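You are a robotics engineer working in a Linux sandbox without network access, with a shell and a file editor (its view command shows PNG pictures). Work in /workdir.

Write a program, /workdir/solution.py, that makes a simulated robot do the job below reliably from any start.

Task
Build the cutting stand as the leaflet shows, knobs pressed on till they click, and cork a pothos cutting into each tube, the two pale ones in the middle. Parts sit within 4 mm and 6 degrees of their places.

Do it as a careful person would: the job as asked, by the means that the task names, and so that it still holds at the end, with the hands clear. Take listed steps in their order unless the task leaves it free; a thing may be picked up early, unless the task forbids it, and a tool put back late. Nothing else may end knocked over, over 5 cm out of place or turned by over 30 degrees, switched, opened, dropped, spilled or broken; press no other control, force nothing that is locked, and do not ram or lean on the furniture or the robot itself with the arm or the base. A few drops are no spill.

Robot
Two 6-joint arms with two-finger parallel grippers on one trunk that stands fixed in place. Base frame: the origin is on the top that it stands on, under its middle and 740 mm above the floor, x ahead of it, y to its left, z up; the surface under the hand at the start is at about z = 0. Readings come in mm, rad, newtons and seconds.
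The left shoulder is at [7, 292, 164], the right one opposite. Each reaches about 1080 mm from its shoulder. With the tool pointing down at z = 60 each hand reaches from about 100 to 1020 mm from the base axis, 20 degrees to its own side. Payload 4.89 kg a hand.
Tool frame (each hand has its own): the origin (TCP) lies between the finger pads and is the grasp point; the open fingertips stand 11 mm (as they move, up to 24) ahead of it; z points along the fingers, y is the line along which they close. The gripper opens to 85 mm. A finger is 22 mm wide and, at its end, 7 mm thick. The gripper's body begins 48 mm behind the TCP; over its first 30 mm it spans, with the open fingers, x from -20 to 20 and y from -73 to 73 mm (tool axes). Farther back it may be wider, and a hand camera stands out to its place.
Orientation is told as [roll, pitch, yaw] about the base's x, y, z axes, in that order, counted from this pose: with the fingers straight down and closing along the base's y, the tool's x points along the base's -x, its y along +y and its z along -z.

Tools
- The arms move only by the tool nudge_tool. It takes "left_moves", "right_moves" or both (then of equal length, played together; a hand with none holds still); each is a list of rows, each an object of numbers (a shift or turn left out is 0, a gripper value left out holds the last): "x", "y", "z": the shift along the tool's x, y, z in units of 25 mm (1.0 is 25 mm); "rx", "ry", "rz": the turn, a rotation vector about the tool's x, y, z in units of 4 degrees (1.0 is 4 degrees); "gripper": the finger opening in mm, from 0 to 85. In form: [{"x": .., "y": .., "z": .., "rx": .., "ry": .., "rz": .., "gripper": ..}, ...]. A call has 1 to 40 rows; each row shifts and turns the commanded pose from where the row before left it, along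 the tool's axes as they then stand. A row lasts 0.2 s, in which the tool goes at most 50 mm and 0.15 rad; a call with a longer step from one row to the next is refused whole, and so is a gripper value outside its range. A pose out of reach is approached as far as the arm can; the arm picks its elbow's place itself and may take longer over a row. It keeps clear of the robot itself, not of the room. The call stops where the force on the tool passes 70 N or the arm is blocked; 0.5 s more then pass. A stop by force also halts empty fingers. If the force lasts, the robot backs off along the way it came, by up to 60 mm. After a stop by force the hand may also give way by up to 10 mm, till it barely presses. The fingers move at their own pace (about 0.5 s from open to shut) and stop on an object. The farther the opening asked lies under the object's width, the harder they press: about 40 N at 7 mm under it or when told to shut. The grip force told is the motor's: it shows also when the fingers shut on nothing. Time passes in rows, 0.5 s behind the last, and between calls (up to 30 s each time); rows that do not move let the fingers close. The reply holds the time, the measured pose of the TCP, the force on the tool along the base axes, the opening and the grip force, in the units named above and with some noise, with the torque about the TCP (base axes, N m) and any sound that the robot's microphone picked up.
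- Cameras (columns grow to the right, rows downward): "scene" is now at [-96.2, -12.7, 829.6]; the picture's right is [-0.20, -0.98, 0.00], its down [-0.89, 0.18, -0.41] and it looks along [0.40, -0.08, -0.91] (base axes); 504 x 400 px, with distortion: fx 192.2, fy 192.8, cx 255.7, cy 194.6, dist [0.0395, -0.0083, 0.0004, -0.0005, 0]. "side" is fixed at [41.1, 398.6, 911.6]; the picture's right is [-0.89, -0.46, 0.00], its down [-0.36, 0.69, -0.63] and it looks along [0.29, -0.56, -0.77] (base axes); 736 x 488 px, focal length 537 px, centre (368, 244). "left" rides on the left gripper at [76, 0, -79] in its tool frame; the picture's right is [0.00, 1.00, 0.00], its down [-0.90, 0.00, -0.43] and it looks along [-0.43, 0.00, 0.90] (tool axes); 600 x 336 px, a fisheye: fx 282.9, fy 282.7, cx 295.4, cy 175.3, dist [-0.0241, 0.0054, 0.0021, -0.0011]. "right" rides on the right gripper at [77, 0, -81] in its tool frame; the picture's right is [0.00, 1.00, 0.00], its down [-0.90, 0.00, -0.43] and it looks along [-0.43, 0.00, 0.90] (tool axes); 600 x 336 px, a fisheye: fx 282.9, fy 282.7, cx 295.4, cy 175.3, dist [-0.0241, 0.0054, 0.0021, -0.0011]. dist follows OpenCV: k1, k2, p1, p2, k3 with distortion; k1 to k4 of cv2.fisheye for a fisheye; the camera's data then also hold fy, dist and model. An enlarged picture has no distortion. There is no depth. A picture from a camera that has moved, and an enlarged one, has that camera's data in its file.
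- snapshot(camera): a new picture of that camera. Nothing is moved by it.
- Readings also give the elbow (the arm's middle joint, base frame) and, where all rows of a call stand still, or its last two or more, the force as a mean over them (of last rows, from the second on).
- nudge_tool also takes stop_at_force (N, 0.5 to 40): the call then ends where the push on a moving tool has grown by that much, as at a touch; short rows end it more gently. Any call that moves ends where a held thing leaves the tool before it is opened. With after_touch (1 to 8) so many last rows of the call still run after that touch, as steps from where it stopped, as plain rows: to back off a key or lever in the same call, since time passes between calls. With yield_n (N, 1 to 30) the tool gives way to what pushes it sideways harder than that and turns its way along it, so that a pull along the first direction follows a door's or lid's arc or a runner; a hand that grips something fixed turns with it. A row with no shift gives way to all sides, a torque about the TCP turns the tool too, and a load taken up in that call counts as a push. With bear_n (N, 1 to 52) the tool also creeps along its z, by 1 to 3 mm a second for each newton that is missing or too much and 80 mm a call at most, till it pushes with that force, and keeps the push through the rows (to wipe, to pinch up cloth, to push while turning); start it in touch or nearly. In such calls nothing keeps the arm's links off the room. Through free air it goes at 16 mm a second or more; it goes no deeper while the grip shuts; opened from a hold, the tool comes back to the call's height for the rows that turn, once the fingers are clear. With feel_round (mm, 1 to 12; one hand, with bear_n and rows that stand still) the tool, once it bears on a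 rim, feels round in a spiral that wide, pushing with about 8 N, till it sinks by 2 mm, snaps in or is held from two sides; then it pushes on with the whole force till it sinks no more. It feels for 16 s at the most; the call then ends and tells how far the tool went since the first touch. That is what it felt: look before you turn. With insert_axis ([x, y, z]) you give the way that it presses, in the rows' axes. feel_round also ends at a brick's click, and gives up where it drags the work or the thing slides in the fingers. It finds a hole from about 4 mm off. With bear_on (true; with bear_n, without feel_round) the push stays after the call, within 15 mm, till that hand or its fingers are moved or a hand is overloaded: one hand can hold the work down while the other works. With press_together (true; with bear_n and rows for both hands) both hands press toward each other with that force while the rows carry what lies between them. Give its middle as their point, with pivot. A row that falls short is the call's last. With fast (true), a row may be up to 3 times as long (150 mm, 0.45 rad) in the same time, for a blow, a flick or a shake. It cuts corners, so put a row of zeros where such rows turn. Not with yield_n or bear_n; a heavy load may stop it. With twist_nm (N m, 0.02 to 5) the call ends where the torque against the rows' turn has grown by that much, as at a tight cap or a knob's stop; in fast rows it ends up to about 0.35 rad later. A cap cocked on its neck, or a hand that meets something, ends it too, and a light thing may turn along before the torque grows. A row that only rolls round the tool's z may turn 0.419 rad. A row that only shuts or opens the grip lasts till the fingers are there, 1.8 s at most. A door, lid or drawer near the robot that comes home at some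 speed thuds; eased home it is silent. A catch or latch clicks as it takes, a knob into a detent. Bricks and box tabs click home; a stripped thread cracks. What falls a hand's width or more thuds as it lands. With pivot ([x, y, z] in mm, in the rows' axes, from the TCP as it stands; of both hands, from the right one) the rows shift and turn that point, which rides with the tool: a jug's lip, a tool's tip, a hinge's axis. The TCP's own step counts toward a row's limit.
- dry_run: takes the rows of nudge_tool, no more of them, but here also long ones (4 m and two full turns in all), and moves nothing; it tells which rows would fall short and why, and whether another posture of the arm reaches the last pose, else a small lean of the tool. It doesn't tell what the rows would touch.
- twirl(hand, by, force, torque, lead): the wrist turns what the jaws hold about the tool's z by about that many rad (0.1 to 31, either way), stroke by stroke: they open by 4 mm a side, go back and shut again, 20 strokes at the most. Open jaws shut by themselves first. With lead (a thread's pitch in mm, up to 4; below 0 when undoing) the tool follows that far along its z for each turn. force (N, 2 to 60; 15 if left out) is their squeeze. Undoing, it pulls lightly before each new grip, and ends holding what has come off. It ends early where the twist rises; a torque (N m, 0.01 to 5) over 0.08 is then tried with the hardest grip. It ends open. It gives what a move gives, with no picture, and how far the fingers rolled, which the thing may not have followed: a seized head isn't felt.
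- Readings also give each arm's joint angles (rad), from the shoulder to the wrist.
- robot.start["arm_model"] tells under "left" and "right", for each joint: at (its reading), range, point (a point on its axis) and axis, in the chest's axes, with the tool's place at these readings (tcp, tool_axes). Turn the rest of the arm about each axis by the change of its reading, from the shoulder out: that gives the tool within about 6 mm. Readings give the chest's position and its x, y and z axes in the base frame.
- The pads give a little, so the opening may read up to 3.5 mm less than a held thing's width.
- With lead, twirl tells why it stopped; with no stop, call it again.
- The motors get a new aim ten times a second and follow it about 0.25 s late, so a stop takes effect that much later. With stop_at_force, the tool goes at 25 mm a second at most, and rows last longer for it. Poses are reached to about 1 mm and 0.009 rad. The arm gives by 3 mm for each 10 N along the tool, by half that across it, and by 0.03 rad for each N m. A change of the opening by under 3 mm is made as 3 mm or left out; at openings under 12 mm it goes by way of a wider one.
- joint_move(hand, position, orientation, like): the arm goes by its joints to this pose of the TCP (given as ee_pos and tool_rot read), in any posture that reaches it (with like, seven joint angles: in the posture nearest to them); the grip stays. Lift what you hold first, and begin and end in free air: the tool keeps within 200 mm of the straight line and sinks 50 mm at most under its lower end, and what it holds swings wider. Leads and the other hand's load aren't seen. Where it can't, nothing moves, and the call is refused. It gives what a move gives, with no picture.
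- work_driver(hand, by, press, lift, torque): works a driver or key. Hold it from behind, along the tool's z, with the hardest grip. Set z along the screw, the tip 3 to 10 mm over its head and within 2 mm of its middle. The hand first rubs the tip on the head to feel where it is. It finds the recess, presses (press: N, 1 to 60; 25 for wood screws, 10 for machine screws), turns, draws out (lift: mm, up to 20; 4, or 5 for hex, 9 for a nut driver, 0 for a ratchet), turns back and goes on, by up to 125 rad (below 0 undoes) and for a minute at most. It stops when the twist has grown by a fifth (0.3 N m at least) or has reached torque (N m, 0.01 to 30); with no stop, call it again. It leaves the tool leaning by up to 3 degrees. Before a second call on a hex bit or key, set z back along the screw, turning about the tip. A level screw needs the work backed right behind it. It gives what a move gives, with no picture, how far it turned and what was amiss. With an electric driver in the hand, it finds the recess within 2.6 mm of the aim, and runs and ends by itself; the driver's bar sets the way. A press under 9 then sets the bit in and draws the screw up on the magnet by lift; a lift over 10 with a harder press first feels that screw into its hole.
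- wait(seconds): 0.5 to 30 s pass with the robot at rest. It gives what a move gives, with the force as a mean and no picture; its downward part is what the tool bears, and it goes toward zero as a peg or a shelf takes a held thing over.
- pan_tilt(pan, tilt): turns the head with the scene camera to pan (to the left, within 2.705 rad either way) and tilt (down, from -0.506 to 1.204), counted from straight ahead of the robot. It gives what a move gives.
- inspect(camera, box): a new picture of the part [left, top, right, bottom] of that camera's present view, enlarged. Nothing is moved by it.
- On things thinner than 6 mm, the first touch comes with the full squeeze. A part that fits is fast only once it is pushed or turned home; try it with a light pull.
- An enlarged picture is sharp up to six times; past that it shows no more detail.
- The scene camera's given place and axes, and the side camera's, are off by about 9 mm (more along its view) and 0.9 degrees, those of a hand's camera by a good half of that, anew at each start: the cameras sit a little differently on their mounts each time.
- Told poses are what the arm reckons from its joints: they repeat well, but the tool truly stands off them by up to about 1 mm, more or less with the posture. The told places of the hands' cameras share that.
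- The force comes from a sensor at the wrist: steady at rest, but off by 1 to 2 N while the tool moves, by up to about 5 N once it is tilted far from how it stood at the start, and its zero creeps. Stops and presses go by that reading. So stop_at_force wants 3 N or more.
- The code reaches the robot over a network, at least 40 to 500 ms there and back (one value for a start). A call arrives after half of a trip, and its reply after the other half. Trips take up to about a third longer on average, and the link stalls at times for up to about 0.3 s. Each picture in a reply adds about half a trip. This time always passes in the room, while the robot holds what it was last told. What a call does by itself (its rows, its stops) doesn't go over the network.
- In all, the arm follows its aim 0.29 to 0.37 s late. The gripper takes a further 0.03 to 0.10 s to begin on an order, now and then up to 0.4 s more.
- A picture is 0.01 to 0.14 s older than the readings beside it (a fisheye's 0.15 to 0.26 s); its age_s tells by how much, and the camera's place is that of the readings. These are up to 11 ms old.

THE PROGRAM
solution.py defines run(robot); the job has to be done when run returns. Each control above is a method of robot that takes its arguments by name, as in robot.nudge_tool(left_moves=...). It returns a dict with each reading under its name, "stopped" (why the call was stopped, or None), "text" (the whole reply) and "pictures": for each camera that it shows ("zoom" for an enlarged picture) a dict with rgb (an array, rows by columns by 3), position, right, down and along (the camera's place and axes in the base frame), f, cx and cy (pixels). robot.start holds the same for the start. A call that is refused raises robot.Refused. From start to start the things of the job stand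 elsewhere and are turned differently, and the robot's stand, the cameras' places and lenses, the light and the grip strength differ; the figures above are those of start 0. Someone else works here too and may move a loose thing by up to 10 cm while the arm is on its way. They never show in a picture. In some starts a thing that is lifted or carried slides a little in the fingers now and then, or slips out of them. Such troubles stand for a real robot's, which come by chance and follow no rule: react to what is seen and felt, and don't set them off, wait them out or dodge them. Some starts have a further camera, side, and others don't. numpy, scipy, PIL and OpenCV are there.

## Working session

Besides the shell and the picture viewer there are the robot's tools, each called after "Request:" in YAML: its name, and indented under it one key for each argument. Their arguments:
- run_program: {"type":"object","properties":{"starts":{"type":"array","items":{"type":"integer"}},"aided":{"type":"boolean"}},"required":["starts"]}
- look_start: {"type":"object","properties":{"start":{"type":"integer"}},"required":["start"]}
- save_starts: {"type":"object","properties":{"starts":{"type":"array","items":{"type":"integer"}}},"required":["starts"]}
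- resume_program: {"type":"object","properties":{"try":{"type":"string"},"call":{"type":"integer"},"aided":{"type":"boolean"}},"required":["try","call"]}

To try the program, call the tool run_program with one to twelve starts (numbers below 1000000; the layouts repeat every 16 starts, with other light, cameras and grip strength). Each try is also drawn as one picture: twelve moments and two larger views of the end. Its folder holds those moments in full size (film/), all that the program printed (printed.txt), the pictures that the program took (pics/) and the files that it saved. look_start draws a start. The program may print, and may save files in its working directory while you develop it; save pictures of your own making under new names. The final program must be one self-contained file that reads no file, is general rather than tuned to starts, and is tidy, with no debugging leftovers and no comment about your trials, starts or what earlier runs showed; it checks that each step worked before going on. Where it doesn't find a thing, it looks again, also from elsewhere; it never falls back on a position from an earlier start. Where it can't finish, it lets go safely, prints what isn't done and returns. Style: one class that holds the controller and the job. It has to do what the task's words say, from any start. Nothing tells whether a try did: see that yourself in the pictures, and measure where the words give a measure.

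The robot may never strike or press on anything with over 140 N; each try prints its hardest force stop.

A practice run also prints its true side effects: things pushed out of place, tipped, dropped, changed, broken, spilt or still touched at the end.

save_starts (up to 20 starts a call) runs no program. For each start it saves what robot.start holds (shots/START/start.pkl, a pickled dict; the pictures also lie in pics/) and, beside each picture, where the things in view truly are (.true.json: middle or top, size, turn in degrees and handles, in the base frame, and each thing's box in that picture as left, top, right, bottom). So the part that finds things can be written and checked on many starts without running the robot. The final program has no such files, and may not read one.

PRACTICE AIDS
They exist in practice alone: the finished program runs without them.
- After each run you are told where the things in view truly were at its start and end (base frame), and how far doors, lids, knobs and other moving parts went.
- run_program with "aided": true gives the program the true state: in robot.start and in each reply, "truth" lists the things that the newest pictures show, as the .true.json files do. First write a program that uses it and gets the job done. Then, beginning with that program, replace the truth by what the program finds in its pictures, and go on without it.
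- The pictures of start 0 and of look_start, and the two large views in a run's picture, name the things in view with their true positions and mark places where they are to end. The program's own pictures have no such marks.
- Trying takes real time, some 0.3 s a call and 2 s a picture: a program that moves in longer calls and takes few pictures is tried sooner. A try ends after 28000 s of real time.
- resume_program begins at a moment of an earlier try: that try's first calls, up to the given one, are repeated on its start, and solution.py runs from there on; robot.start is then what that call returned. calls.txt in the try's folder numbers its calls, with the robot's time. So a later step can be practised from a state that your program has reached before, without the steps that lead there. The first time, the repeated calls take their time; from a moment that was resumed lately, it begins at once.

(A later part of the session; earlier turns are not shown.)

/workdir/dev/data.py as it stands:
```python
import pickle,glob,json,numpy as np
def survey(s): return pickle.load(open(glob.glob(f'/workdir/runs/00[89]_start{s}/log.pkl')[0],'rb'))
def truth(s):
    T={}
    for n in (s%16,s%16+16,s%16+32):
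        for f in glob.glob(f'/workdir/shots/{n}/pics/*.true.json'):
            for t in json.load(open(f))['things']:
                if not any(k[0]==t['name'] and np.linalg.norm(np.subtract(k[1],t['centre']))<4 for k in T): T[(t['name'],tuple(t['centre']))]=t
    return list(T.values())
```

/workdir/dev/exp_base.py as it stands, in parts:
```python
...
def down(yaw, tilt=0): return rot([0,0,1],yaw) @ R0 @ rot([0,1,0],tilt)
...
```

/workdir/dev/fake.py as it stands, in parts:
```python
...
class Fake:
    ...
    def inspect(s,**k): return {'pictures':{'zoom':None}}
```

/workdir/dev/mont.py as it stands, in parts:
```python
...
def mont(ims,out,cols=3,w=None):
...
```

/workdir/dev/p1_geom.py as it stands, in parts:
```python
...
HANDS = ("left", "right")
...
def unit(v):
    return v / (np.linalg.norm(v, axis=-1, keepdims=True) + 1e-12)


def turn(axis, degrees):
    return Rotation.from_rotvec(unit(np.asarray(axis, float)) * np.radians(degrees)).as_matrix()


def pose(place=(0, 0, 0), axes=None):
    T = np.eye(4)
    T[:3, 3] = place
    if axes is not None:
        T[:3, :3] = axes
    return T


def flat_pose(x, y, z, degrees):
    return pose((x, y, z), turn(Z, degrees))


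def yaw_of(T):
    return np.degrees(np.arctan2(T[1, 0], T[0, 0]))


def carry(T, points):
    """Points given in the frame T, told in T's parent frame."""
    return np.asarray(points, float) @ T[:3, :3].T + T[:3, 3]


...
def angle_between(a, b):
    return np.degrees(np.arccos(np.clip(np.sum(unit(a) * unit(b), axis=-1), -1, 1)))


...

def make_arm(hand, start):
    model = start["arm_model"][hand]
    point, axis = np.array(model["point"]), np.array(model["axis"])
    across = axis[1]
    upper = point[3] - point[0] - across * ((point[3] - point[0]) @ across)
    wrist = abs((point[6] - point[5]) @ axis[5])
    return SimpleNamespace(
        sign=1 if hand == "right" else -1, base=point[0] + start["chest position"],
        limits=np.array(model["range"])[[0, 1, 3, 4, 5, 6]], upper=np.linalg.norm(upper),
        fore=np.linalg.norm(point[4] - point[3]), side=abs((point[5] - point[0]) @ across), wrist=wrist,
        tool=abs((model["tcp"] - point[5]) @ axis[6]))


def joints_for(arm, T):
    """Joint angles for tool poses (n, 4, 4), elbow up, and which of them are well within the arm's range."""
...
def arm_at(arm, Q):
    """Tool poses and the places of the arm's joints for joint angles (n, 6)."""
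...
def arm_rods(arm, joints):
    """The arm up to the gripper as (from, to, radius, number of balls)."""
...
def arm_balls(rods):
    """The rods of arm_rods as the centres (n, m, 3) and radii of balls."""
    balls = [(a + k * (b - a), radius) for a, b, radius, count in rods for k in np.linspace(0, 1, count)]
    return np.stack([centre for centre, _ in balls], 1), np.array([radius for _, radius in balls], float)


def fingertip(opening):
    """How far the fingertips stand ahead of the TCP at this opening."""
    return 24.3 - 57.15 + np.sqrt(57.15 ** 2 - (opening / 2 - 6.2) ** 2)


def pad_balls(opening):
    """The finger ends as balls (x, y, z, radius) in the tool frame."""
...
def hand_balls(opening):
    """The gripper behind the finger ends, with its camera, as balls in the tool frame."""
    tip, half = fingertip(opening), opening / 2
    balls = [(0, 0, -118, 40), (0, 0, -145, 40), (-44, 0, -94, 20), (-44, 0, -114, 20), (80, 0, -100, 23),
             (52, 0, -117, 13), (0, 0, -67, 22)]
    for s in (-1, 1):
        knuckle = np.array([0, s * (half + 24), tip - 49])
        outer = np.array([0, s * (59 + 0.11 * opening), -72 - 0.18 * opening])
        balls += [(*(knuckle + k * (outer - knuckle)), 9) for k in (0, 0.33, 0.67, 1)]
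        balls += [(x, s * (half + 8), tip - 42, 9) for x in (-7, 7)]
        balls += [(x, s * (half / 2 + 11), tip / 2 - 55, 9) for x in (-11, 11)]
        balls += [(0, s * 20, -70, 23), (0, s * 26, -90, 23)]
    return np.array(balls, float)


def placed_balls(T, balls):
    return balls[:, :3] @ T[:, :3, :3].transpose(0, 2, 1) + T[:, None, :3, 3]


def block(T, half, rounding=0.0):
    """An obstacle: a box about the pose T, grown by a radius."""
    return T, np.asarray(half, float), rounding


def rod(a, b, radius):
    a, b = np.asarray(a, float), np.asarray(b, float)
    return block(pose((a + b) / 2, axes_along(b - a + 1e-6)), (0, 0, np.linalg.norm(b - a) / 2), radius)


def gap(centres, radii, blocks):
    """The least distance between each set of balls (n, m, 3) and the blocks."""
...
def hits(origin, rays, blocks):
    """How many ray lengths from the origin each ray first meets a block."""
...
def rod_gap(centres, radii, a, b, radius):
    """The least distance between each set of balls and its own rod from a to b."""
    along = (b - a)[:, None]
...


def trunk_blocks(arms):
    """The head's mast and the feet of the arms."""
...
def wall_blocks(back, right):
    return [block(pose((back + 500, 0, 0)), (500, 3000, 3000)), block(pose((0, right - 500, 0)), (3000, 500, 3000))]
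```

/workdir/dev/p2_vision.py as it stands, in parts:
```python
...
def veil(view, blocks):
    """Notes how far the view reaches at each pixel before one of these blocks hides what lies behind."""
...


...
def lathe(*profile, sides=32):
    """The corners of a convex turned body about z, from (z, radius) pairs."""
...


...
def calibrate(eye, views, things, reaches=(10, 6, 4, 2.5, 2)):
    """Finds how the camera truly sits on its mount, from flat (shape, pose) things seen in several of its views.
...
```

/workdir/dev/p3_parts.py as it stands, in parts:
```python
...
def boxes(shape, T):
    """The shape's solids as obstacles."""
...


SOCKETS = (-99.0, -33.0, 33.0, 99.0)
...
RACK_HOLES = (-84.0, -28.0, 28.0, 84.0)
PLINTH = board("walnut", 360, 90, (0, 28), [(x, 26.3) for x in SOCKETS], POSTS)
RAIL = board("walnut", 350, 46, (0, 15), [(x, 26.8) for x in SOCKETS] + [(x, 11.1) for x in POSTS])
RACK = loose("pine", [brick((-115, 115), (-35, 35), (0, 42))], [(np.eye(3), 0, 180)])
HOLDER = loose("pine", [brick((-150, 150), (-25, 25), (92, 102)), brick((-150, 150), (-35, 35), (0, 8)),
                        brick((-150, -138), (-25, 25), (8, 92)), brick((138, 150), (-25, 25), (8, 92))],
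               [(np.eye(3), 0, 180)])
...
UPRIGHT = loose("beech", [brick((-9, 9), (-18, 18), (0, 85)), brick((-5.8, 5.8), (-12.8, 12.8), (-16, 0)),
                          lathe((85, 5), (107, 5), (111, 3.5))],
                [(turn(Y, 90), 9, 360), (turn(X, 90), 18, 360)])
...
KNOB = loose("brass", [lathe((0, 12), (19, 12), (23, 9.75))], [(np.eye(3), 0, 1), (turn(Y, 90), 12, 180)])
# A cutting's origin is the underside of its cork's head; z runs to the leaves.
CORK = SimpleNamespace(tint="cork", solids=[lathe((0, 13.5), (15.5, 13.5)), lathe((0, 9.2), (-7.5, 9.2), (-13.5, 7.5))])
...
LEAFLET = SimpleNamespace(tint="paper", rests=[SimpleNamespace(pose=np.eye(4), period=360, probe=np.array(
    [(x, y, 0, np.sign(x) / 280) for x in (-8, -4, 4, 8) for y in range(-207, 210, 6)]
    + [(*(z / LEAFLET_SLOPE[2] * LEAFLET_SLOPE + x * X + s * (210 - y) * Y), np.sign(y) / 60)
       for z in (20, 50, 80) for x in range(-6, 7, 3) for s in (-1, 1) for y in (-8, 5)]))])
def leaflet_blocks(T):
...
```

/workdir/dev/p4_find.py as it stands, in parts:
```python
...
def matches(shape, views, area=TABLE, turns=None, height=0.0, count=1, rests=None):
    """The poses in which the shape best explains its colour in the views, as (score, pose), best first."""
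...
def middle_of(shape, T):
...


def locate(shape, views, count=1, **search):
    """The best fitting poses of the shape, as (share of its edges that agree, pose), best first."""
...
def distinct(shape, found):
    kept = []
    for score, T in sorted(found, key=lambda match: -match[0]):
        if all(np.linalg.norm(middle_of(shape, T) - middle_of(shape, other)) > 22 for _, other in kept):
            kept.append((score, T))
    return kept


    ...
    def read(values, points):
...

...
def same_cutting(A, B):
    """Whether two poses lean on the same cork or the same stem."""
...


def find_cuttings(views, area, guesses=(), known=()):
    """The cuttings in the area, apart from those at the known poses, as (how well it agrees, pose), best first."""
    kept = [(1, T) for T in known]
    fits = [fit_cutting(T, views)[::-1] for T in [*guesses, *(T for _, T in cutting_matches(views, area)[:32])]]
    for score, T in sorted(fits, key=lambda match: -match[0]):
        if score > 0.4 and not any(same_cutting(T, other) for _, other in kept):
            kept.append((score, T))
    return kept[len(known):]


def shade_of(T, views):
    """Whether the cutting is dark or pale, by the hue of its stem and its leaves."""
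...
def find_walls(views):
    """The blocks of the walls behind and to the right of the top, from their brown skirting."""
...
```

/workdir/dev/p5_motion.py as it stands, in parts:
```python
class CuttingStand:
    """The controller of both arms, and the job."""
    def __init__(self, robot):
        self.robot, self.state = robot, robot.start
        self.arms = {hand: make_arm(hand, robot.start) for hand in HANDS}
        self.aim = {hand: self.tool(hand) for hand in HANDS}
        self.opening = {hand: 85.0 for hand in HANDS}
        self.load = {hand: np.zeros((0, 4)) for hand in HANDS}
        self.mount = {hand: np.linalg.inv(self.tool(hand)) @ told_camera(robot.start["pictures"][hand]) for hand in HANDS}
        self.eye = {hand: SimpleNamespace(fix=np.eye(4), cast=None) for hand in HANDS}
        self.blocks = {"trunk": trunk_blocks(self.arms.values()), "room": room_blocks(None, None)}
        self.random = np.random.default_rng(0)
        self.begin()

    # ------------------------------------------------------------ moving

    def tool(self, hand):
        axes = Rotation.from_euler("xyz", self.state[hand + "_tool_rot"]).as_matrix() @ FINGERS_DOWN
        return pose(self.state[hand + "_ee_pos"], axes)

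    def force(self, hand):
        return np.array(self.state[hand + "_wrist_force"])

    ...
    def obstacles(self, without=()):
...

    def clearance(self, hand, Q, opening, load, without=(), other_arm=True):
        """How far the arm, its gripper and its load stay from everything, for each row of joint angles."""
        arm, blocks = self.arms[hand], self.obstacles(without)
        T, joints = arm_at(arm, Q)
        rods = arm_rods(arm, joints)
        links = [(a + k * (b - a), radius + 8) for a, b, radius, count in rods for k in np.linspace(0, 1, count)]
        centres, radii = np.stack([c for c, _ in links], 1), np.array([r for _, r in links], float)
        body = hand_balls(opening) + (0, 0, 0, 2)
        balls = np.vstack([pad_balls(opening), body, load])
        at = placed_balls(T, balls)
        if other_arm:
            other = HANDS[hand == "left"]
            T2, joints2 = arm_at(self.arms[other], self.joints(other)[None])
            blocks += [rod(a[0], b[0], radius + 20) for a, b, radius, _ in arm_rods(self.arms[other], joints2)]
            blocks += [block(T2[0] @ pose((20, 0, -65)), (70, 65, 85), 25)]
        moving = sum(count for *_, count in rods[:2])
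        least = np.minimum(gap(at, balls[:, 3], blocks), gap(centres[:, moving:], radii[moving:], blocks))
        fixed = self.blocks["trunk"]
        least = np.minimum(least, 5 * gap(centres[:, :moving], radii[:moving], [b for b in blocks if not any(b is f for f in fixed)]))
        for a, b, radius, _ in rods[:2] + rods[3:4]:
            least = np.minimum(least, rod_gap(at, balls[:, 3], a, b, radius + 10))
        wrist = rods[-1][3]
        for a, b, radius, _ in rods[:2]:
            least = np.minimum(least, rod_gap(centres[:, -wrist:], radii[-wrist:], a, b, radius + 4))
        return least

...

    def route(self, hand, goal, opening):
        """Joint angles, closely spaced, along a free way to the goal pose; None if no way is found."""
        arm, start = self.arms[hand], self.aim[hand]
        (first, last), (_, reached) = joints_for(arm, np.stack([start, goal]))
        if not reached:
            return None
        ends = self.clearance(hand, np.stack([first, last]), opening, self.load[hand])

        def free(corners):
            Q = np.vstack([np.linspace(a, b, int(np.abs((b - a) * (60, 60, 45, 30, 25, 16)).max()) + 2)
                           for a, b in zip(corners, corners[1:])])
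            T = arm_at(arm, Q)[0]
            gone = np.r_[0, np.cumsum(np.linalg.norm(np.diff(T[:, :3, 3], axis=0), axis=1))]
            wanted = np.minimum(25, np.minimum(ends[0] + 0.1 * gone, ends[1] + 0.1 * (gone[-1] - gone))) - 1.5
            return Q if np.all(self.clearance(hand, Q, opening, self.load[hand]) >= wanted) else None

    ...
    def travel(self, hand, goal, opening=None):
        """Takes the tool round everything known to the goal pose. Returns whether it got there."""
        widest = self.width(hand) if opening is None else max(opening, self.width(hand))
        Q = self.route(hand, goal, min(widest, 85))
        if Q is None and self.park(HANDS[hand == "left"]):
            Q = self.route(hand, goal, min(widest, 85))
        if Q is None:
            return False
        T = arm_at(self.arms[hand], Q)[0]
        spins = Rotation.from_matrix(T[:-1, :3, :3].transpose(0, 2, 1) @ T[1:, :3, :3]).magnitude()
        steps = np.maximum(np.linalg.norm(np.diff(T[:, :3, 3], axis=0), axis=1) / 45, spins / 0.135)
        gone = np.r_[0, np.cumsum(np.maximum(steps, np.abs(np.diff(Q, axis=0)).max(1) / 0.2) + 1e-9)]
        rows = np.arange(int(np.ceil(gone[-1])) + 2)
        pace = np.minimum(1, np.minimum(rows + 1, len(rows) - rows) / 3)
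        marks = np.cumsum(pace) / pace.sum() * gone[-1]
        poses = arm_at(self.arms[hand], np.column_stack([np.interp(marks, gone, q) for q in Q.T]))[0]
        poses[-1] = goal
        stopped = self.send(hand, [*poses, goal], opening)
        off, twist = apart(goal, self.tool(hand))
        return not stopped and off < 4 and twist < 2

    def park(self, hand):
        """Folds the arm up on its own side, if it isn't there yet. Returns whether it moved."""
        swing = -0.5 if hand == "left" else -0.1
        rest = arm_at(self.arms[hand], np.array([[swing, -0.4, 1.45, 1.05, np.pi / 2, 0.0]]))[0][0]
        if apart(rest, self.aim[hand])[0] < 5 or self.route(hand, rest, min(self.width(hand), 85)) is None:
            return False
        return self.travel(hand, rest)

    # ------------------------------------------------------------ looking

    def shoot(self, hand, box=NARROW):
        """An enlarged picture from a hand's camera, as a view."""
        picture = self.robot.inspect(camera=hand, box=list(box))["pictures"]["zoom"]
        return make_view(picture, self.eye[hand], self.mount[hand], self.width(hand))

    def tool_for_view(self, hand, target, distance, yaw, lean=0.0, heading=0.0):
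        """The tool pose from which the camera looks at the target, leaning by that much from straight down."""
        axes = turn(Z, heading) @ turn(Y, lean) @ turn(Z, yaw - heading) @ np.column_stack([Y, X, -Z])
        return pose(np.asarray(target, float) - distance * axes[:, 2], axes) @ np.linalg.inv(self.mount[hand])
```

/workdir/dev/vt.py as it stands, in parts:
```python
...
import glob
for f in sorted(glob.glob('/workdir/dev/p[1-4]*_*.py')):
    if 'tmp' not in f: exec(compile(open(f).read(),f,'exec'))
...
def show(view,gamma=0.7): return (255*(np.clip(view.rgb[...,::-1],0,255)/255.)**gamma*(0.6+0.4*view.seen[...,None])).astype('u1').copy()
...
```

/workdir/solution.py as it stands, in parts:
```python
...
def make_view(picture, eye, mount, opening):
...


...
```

```bash
cd /workdir/dev; cat >> p3_parts.py <<'EOF'


def grasp_set(width, rolls, tilt, point, past, cost, far_camera=0.0, spares=(11, 4.5)):
    """Ways to take a part across this width, each from all the rolls about the part's z.

    The tool leans by tilt from the part's -z and its fingertips end so far past the point. Having the camera on
    the part's upper side costs far_camera, and opening the fingers by little costs something too.
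    """
    toward, ways = turn(Y, -tilt) @ -Z, []
    for side, spare in itertools.product((1, -1), spares):
        G = pose(point + (past - fingertip(width)) * toward, np.column_stack([np.cross(side * Y, toward), side * Y, toward]))
        ways.append(SimpleNamespace(poses=np.stack([flat_pose(0, 0, 0, roll) @ G for roll in rolls]), width=width,
                                    opening=width + 2 * spare, cost=cost + far_camera * (side < 0) + 0.3 * (spare < 8)))
    return ways


def round_grasps(width, top):
    """Ways to take the last 18 mm of a round part."""
    options = ((0, 13, 0), (20, 9.5, 0.2), (40, 7.5, 0.5), (60, 7, 0.8), (75, 8, 0.9), (90, 9.5, 1))
    return [way for tilt, past, cost in options for way in grasp_set(width, ALL_ROUND, tilt, (top - 5) * Z, past, cost, 0.2)]


def filling(solids):
    """Balls that fill the solids."""
    balls = []
    for solid in solids:
        low, high = solid.min(0), solid.max(0)
        radius = (high - low).min() / 2
        rows = [np.linspace(a + radius, b - radius, int(np.ceil((b - a) / radius / 2 - 0.01))) for a, b in zip(low, high)]
        balls += [(*centre, radius) for centre in itertools.product(*rows)]
    return np.array(balls)


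def cutting_blocks(T):
    rods = ((6, 9.5, 13.5), (-6, -4, 9.2), (-86, -13, 2.5), (16, 40, 5), (58, 72, 23))
    return [rod(carry(T, a * Z), carry(T, b * Z), radius) for a, b, radius in rods]


def kind(shape, grasps, squeeze, entry, push, balls=None):
    """A part to be handled: how far under its width the fingers close, how deep it goes in, and under what force."""
    return SimpleNamespace(shape=shape, grasps=grasps, squeeze=squeeze, entry=entry, push=push,
                           balls=filling(shape.solids) if balls is None else np.array(balls, float))


ALL_ROUND = range(0, 360, 15)
KINDS = {
    "upright": kind(UPRIGHT, [
        way for tilt, cost in ((50, 0.2), (60, 0), (72, 0), (90, 0.1)) for height, extra in ((52, 0), (66, 0.1))
        for width, rolls, half in ((36, (0, 180), 9), (18, (90, 270), 14))
        for way in grasp_set(width, rolls, tilt, height * Z, half - 2.5 - 11 * np.cos(np.radians(tilt)), cost + extra, 0.6)],
        squeeze=8, entry=16, push=15),
    "rail": kind(RAIL, [
        way for tilt in (0, 15, 30) for x in (0, -16, 16, -66, 66)
        for way in grasp_set(46, (0, 180), tilt, (x, 0, 2.5 + 11 * np.sin(np.radians(tilt))), 0, tilt / 60 + abs(x) / 80)],
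        squeeze=8, entry=26, push=15),
    "knob": kind(KNOB, round_grasps(24, 23), squeeze=8, entry=11, push=50),
    "tube": kind(TUBE, round_grasps(25, 145), squeeze=5, entry=122, push=6),
    "cutting": kind(CORK, [
        way for tilt, cost in ((52, 0.4), (62, 0.1), (75, 0), (90, 0.2), (110, 0.6), (135, 0.9))
        for height, extra in ((8, 0), (14, 0.3)) for past, shallow in ((10.5, 0), (7.5, 0.1), (4.5, 0.5))
        for way in grasp_set(27, ALL_ROUND, tilt, height * Z, past, cost + extra + shallow, 0.5)],
        squeeze=6, entry=88, push=30,
        balls=[(0, 0, 7.5, 13.5), (0, 0, -6, 9), (0, 0, 26, 6), (0, 0, 48, 16), (0, 0, 68, 23)]
        + [(0, 0, z, 2.5) for z in range(-86, -15, 7)]),
}
EOF
python3 - <<'EOF'
s=open('p3_parts.py').read()
s=s.replace('''# A cutting's origin''','''TUBE = SimpleNamespace(solids=[lathe((0, 12.5), (145, 12.5))])
# A cutting's origin''')
open('p3_parts.py','w').write(s)
s=open('p5_motion.py').read()
a=s.index('        self.blocks = {"trunk"'); b=s.index('    # ------------------------------------------------------------ moving')
s=s[:a]+'''        self.blocks = {"trunk": trunk_blocks(self.arms.values()), "top": [block(pose(-500 * Z), (3000, 3000, 500))],
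                       "unseen": [block(pose((510, 0, 0)), (220, 900, 200)), block(pose((680, 0, 0)), (70, 900, 268))]}
        self.random = np.random.default_rng(0)
        self.things, self.plinth, self.holder, self.rack = [], None, None, None

'''+s[b:]
a=s.index('    def clearance('); b=s.index('    def route(')
s=s[:a]+'''    def arm_blocks(self, hand):
        T, joints = arm_at(self.arms[hand], self.joints(hand)[None])
        blocks = [rod(a[0], b[0], radius + 20) for a, b, radius, _ in arm_rods(self.arms[hand], joints)]
        return blocks + [block(T[0] @ pose((20, 0, -65)), (70, 65, 85), 25)]

    def clearance(self, hand, Q, balls, blocks):
        """How far the arm and the balls on its tool stay from the blocks and the arm, for each row of joint angles."""
        T, joints = arm_at(self.arms[hand], Q)
        rods = arm_rods(self.arms[hand], joints)
        (centres, radii), at = arm_balls(rods), placed_balls(T, balls)
        upper, wrist = rods[0][3] + rods[1][3], rods[-1][3]
        least = np.minimum(gap(at, balls[:, 3], blocks), gap(centres[:, upper:], radii[upper:] + 8, blocks))
        foreign = [b for b in blocks if not any(b is own for own in self.blocks["trunk"])]
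        least = np.minimum(least, 5 * gap(centres[:, :upper], radii[:upper] + 8, foreign))
        for a, b, radius, _ in rods[:2] + rods[3:4]:
            least = np.minimum(least, rod_gap(at, balls[:, 3], a, b, radius + 10))
        for a, b, radius, _ in rods[:2]:
            least = np.minimum(least, rod_gap(centres[:, -wrist:], radii[-wrist:], a, b, radius + 12))
        return least

    def room_at(self, hand, T, balls, blocks):
        """The clearance at each of the tool poses; far below zero where a pose is out of reach."""
        Q, reached = joints_for(self.arms[hand], T)
        room = np.full(len(T), -1e3)
        if reached.any():
            room[reached] = self.clearance(hand, Q[reached], balls, blocks)
        return room

'''+s[b:]
s=s.replace('''        ends = self.clearance(hand, np.stack([first, last]), opening, self.load[hand])
''','''        balls = np.vstack([pad_balls(opening), hand_balls(opening), self.load[hand]])
        blocks = self.obstacles() + self.arm_blocks(other(hand))
        ends = self.clearance(hand, np.stack([first, last]), balls, blocks)
        if ends[1] < -3:
            return None
''').replace("self.clearance(hand, Q, opening, self.load[hand]) >= wanted","self.clearance(hand, Q, balls, blocks) >= wanted").replace('self.park(HANDS[hand == "left"])','self.park(other(hand))')
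s=s[:s.index('    # ------------------------------------------------------------ looking')]
open('p5_motion.py','w').write(s)
s=open('p1_geom.py').read()
s=s.replace('''def make_arm(''','''def other(hand):
    return HANDS[hand == "left"]


def make_arm(''').replace('''    return np.array(balls, float)


def placed''','''    return np.array(balls, float) + (0, 0, 0, 1.5)


def placed''').replace("block(pose((back + 500, 0, 0)), (500, 3000, 3000)), block(pose((0, right - 500, 0)), (3000, 500, 3000))","block(pose((back + 485, 0, 0)), (500, 3000, 3000)), block(pose((0, right - 485, 0)), (3000, 500, 3000))")
open('p1_geom.py','w').write(s)
s=open('p4_find.py').read()
s=s.replace("for _, other in kept","for _, better in kept").replace("middle_of(shape, other)","middle_of(shape, better)").replace("same_cutting(T, other)","same_cutting(T, better)")
open('p4_find.py','w').write(s)
EOF
cat > p6_look.py <<'EOF'
    # ------------------------------------------------------------ looking

    def screens(self, without=()):
        """The blocks that hide what lies behind them."""
        solid = [name for name in self.blocks if name.split()[0] in ("trunk", "leaflet", "holder", "rack", "plinth", "upright", "rail")]
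        return [b for name in solid if name not in without for b in self.blocks[name]]

    def shoot(self, hand, without=()):
        """A picture from a hand's camera, as a view in which the robot and the known things hide what they cover."""
        picture = self.robot.inspect(camera=hand, box=ZOOM)["pictures"]["zoom"]
        hidden = []
        for side in HANDS:
            centres, radii = arm_balls(arm_rods(self.arms[side], arm_at(self.arms[side], self.joints(side)[None])[1]))
            opening = min(self.width(side), 85)
            balls = np.vstack([pad_balls(opening), hand_balls(opening)[7 * (side == hand):]])
            hidden += [np.column_stack([centres[0], radii + 12])[:-4 if side == hand else None],
                       np.column_stack([carry(self.tool(side), balls[:, :3]), balls[:, 3] + 2])]
        view = make_view(picture, self.eye[hand], hidden)
        veil(view, self.screens(without))
        return view

    def tool_for_view(self, hand, target, distance, yaw, lean=0.0, heading=0.0):
        """The tool pose from which the camera looks at the target, leaning by that much from straight down."""
        axes = turn(Z, heading) @ turn(Y, lean) @ turn(Z, yaw - heading) @ np.column_stack([Y, X, -Z])
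        return pose(np.asarray(target, float) - distance * axes[:, 2], axes) @ np.linalg.inv(self.mount[hand])

    def viewpoints(self, hand, points, distance, without):
        """Tool poses with a view of the points: the poses, the directions of view and how good each view is."""
        target, arm = points.mean(0), self.arms[hand]
        slants = [(0, 0), *itertools.product((22, 42, 60), range(0, 360, 30))]
        options = np.array([(far, yaw, *slant) for far in (0, 70, 160) for yaw in range(0, 360, 45) for slant in slants])
        poses = np.stack([self.tool_for_view(hand, target, distance + far, *rest) for far, *rest in options])
        free = self.room_at(hand, poses, np.vstack([pad_balls(85), hand_balls(85)]), self.obstacles()) > 25
        poses, options = poses[free], options[free]
        eyes, Q = (poses @ self.mount[hand])[:, :3, 3], joints_for(arm, poses)[0]
        centres, radii = arm_balls(arm_rods(arm, arm_at(arm, Q)[1])[:4])
        screens, seen = self.screens(without) + self.arm_blocks(other(hand))[:2], np.zeros(len(poses))
        for point in points:
            seen += (hits(point, eyes - point, screens) > 1) & (rod_gap(centres, radii, eyes, point + 0 * eyes, 10) > 0)
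        return poses, unit(target - eyes), seen / len(points) - options[:, 0] / 900 - (options[:, 2] / 130) ** 2

    def look(self, hand, points, count, distance=200, without=(), avoid=()):
        """Views of the points from well spread places, other than the directions to avoid."""
        poses, ways, merit = self.viewpoints(hand, points, distance, without)
        Q, views, avoid = joints_for(self.arms[hand], poses)[0], [], list(avoid)
        for _ in range(min(count + 3, len(poses))):
            spread = np.min([angle_between(ways, way) for way in avoid] + [np.full(len(ways), 50)], 0)
            best = np.argmax(merit + spread / 70 - 0.06 * np.abs(Q - self.joints(hand)).max(1))
            if merit[best] > 0 and self.travel(hand, poses[best], 85):
                views.append(self.shoot(hand, without))
                avoid.append(ways[best])
            merit[best] = -9
            if len(views) == count:
                break
        return views

    def nearer_hand(self, place):
        return "left" if place[1] > 0 else "right"

    def add(self, name, T, shade=None):
        thing = SimpleNamespace(name=f"{name} {len(self.things)}", sort=name, kind=KINDS[name], shade=shade, T=None, seat=None)
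        self.things.append(thing)
        self.note(thing, T)
        return thing

    def note(self, thing, T):
        """Keeps where the thing is; None while it is held or lost."""
        thing.T = T
        if T is None:
            self.blocks[thing.name] = []
        else:
            self.blocks[thing.name] = cutting_blocks(T) if thing.sort == "cutting" else boxes(thing.kind.shape, T)

    def all_of(self, sort):
        return [thing for thing in self.things if thing.sort == sort]

    def note_plinth(self, T):
        self.plinth = T if T[1, 0] > 0 else T @ flat_pose(0, 0, 0, 180)
        self.blocks["plinth"] = boxes(PLINTH, self.plinth)

    def survey(self):
        """Looks over the whole top with both hands, sets their cameras right and finds the large things."""
        stations = {"right": ((480, -330, 520, 0), (230, -330, 520, 0), (200, -90, 520, 40), (450, -70, 520, 0),
                              (300, -20, 400, -75), (300, -20, 380, 90)),
                    "left": ((430, 100, 520, 0), (400, 320, 520, 0), (170, 220, 520, -40), (300, 20, 400, 75),
                             (300, 20, 380, -90))}
        seen = {hand: [] for hand in HANDS}
        for hand in HANDS:
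            self.park(other(hand))
            for x, y, distance, yaw in stations[hand]:
                if self.travel(hand, self.tool_for_view(hand, (x, y, 0), distance, yaw), 85):
                    seen[hand].append(self.shoot(hand))
        views = seen["left"] + seen["right"]
        boards = [(shape, matches(shape, views)[0][1]) for shape in (PLINTH, RAIL)]
        for hand in HANDS:
            boards = list(zip((PLINTH, RAIL), calibrate(self.eye[hand], seen[hand], boards)))
        self.note_plinth(boards[0][1])
        self.add("rail", boards[1][1])
        leaflet = matches(LEAFLET, views, ((380, 680), (-300, 250)), turns=(-15, 15))[0][1]
        self.blocks["leaflet"] = leaflet_blocks(leaflet)
        self.blocks["other kit"] = leaflet_blocks(flat_pose(475, 520, 0, 0) @ pose(np.zeros(3)))
        self.blocks["walls"] = find_walls(views)
        self.holder, self.rack = (locate(shape, views)[0][1] for shape in (HOLDER, RACK))
        self.blocks["holder"], self.blocks["rack"] = boxes(HOLDER, self.holder), boxes(RACK, self.rack)
        for x in RACK_HOLES:
            self.add("tube", self.rack @ pose((x, 0, 6)))
        for view in views:
            veil(view, self.screens(["rail 0"]))
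        for _, T in locate(UPRIGHT, views, 2):
            self.add("upright", T)
        self.blocks["unseen"] = [block(pose((330, -250, 0)), (400, 420, 70)), block(self.holder, (180, 60, 205))]
        for hand in HANDS[::-1]:
            marks = carry(self.plinth, [(x, 0, 28) for x in SOCKETS])
            seen[hand] += self.look(hand, marks, 4, 250, ["plinth", "rail 0"])
            self.note_plinth(calibrate(self.eye[hand], seen[hand], boards, (3, 2, 2))[0])
            if hand == "right":
                seen[hand] += self.look(hand, carry(self.holder, [(x, y, 25) for x in (-130, 0, 130) for y in (-45, 45)]), 4, 340)
        views = seen["left"] + seen["right"]
        for share, T in locate(KNOB, views, 2, rests=KNOB.rests[:1]):
            if share > 0.55:
                self.add("knob", T)
        standing = [self.holder @ pose((x, 0, 102)) for x in (-108, -36, 36, 108)]
        for _, T in find_cuttings(views, ((0, 660), (-520, 180)), standing)[:4]:
            self.add("cutting", T, shade_of(T, views))
        del self.blocks["unseen"]
        return views
EOF
cat > p9_dev.py <<'EOF'


# ---------------------------------------------------------------- DEV ONLY
import pickle, sys, time, os, json, traceback
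LOG = None
def log(*a):
    LOG.write(' '.join(map(str, a)) + '\n'); LOG.flush()
def fmt(T):
    if T is None: return 'None'
    return '(%.1f %.1f %.1f|z %.2f %.2f %.2f|yaw %.1f)' % (*T[:3, 3], *T[:3, 2], yaw_of(T))
class Rec:
    def __init__(s, robot, n0):
        s.r, s.n, s.start, s.Refused, s.out = robot, n0, robot.start, robot.Refused, open('replies.pkl', 'wb')
    def __getattr__(s, name):
        def call(**k):
            rep = getattr(s.r, name)(**k); s.n += 1
            pickle.dump((s.n, name, k, rep), s.out); s.out.flush()
            if name == 'nudge_tool':
                h = 'left' if 'left_moves' in k else 'right'
                o = {a: b for a, b in k.items() if 'moves' not in a}
                if o or rep['stopped'] or 'gripper' in k[h + '_moves'][0] and len(k[h + '_moves']) == 1:
                    extra = [l for l in rep['text'].split('\n') if not l.startswith(('left_', 'right_', 'time_s', 'chest', 'head pan'))]
                    log(f'   #{s.n}', h[0], len(k[h + '_moves']), o, rep[h + '_ee_pos'], 'F', rep[h + '_wrist_force'], 'w', rep[h + '_grip_width'], rep[h + '_finger_force'], ' / '.join(extra)[:330])
            return rep
        return call
def checkpoint(job, tag):
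    pickle.dump((job.robot.n, {k: v for k, v in job.__dict__.items() if k != 'robot'}), open(f'ck_{tag}.pkl', 'wb'))
    log('CHECKPOINT', tag, 'call', job.robot.n, 't', job.state['time_s'])
def restore(path, robot):
    n, d = pickle.load(open(path, 'rb'))
    job = CuttingStand.__new__(CuttingStand); job.__dict__.update(d); job.robot = robot(n)
    for t in job.things: t.kind = KINDS[t.sort]
    return job
def run(robot):
    global LOG
    LOG = open('log.txt', 'w'); t0 = time.time()
    env = dict(globals()); env['robot'] = robot
    try:
        exec(compile(open('/workdir/dev/script.py').read(), 'script', 'exec'), env)
    except Exception:
        log(traceback.format_exc()); print(traceback.format_exc()[-900:])
    log('real', round(time.time() - t0))
EOF
cat > build.sh <<'EOF'
#!/bin/bash
cd /workdir/dev; cat p[1-7]_*.py > lib.py
if [ "$1" = final ]; then cat lib.py p8_run.py > ../solution.py; else cat lib.py p9_dev.py > ../solution.py; fi
python3 -c "compile(open('/workdir/solution.py').read(),'s','exec')"
EOF
chmod +x build.sh
cat > script.py <<'EOF'
job=CuttingStand(Rec(robot,0))
views=job.survey()
for t in job.things: log(t.name,t.shade,fmt(t.T))
log('plinth',fmt(job.plinth),'holder',fmt(job.holder),'rack',fmt(job.rack))
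for h in HANDS: log(h,np.round(job.eye[h].fix[:3,3],1),np.round(Rotation.from_matrix(job.eye[h].fix[:3,:3]).as_rotvec(degrees=True),2))
checkpoint(job,'survey')
for v in views: v.maps={}
pickle.dump(views,open('views.pkl','wb'))
EOF
./build.sh; sed -i 's#p\[1-4\]\*_\*.py#p[1-4]_*.py#' vt.py
cat > offl.py <<'EOF'
# run the dev script against recorded survey pictures is not possible; this only checks that the file loads
import time; t=time.time(); exec(open('/workdir/solution.py').read()); print(time.time()-t,{k:len(v.grasps) for k,v in KINDS.items()})
EOF
python3 offl.py
```

```text
0.3652458190917969 {'upright': 64, 'rail': 60, 'knob': 24, 'tube': 24, 'cutting': 144}
```

Request:
run_program:
  starts: [5]

```text
start 5: the program ran to its end; ended at 112 s after 48 calls; force stops 0; side effects: none; picture: runs/010_start5/film.png
truly, at the start (base frame, mm): stand plinth middle [359.0, 38.0, 14.0], turned -92.0 degrees; wooden upright middle [457.0, 126.0, 9.0], turned 78.0 degrees; wooden upright middle [468.0, -29.0, 9.0], turned -83.0 degrees; tube rail middle [252.0, 51.0, 8.0], turned -86.0 degrees; glass tube middle [339.0, 330.0, 79.0], turned 95.0 degrees; glass tube middle [395.0, 333.0, 79.0], turned 92.0 degrees; glass tube middle [451.0, 335.0, 79.0], turned 92.0 degrees; glass tube middle [507.0, 338.0, 79.0], turned 92.0 degrees; dark pothos cutting middle [11.0, -146.0, 14.0], turned -74.0 degrees; pale pothos cutting middle [247.0, -229.0, 101.0], turned 168.0 degrees; pale pothos cutting middle [430.0, -387.0, 12.0], turned -166.0 degrees; dark pothos cutting middle [170.0, 20.0, 14.0], turned 29.0 degrees; brass knob middle [191.0, 260.0, 12.0], turned -50.0 degrees; brass knob middle [36.0, 123.0, 12.0], turned 33.0 degrees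; board stack leaflet middle [628.0, 610.0, 133.0], turned -90.0 degrees; cutting holder middle [287.0, -237.0, 51.0], turned -101.0 degrees
truly, at the end (base frame, mm): stand plinth middle [359.0, 38.0, 14.0], turned -92.0 degrees; wooden upright middle [457.0, 126.0, 9.0], turned 78.0 degrees; wooden upright middle [468.0, -29.0, 9.0], turned -83.0 degrees; tube rail middle [252.0, 51.0, 8.0], turned -86.0 degrees; glass tube middle [339.0, 330.0, 79.0], turned 95.0 degrees; glass tube middle [395.0, 333.0, 79.0], turned 92.0 degrees; glass tube middle [451.0, 335.0, 79.0], turned 92.0 degrees; glass tube middle [507.0, 338.0, 79.0], turned 92.0 degrees; dark pothos cutting middle [11.0, -146.0, 14.0], turned -74.0 degrees; pale pothos cutting middle [247.0, -229.0, 101.0], turned 168.0 degrees; pale pothos cutting middle [430.0, -387.0, 12.0], turned -166.0 degrees; dark pothos cutting middle [170.0, 20.0, 14.0], turned 29.0 degrees; brass knob middle [191.0, 260.0, 12.0], turned -50.0 degrees; brass knob middle [36.0, 123.0, 12.0], turned 33.0 degrees; cutting holder middle [287.0, -237.0, 51.0], turned -101.0 degrees; cutting stand leaflet middle [608.0, -23.0, 133.0], turned -90.0 degrees
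```

```bash
cd /workdir/dev; cat ../runs/010_start5/log.txt; python3 - <<'EOF'
exec(open('/workdir/dev/vt.py').read())
V=pickle.load(open('/workdir/runs/010_start5/views.pkl','rb'))
print(len(V))
mont([show(v) for v in V[5:9]+V[15:]],'/workdir/v/a.png',4,390)
EOF
```

```text
rail 0 None (251.5 51.3 0.0|z 0.00 0.00 1.00|yaw 93.8)
tube 1 None (339.0 331.2 6.0|z 0.00 0.00 1.00|yaw 2.4)
tube 2 None (394.9 333.6 6.0|z 0.00 0.00 1.00|yaw 2.4)
tube 3 None (450.9 336.0 6.0|z 0.00 0.00 1.00|yaw 2.4)
tube 4 None (506.8 338.4 6.0|z 0.00 0.00 1.00|yaw 2.4)
upright 5 None (462.5 17.8 9.0|z 0.11 -0.99 0.00|yaw -83.6)
upright 6 None (447.5 79.2 9.0|z 0.20 0.98 0.00|yaw 78.2)
knob 7 None (190.0 260.6 0.0|z 0.00 0.00 1.00|yaw 78.8)
knob 8 None (34.6 122.5 0.0|z 0.00 0.00 1.00|yaw -80.5)
cutting 9 pale (435.4 -385.9 12.5|z 0.23 -0.97 0.09|yaw 13.4)
cutting 10 dark (173.1 16.1 14.0|z -0.60 0.80 0.11|yaw 35.1)
cutting 11 dark (2.0 -150.2 12.7|z 0.91 0.41 0.11|yaw -65.2)
cutting 12 pale (256.6 -214.9 107.9|z 0.09 0.25 0.96|yaw -2.3)
plinth (358.5 37.2 0.0|z 0.00 0.00 1.00|yaw 87.7) holder (286.7 -238.7 0.0|z 0.00 0.00 1.00|yaw 168.6) rack (422.9 334.8 0.0|z 0.00 0.00 1.00|yaw 2.4)
left [ 2.8 -2.2  1.7] [ 0.04 -0.28  0.3 ]
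right [-0.3  0.1 -2.1] [ 0.09 -0.24  0.75]
CHECKPOINT survey call 48 t 111.7
real 115
23
```

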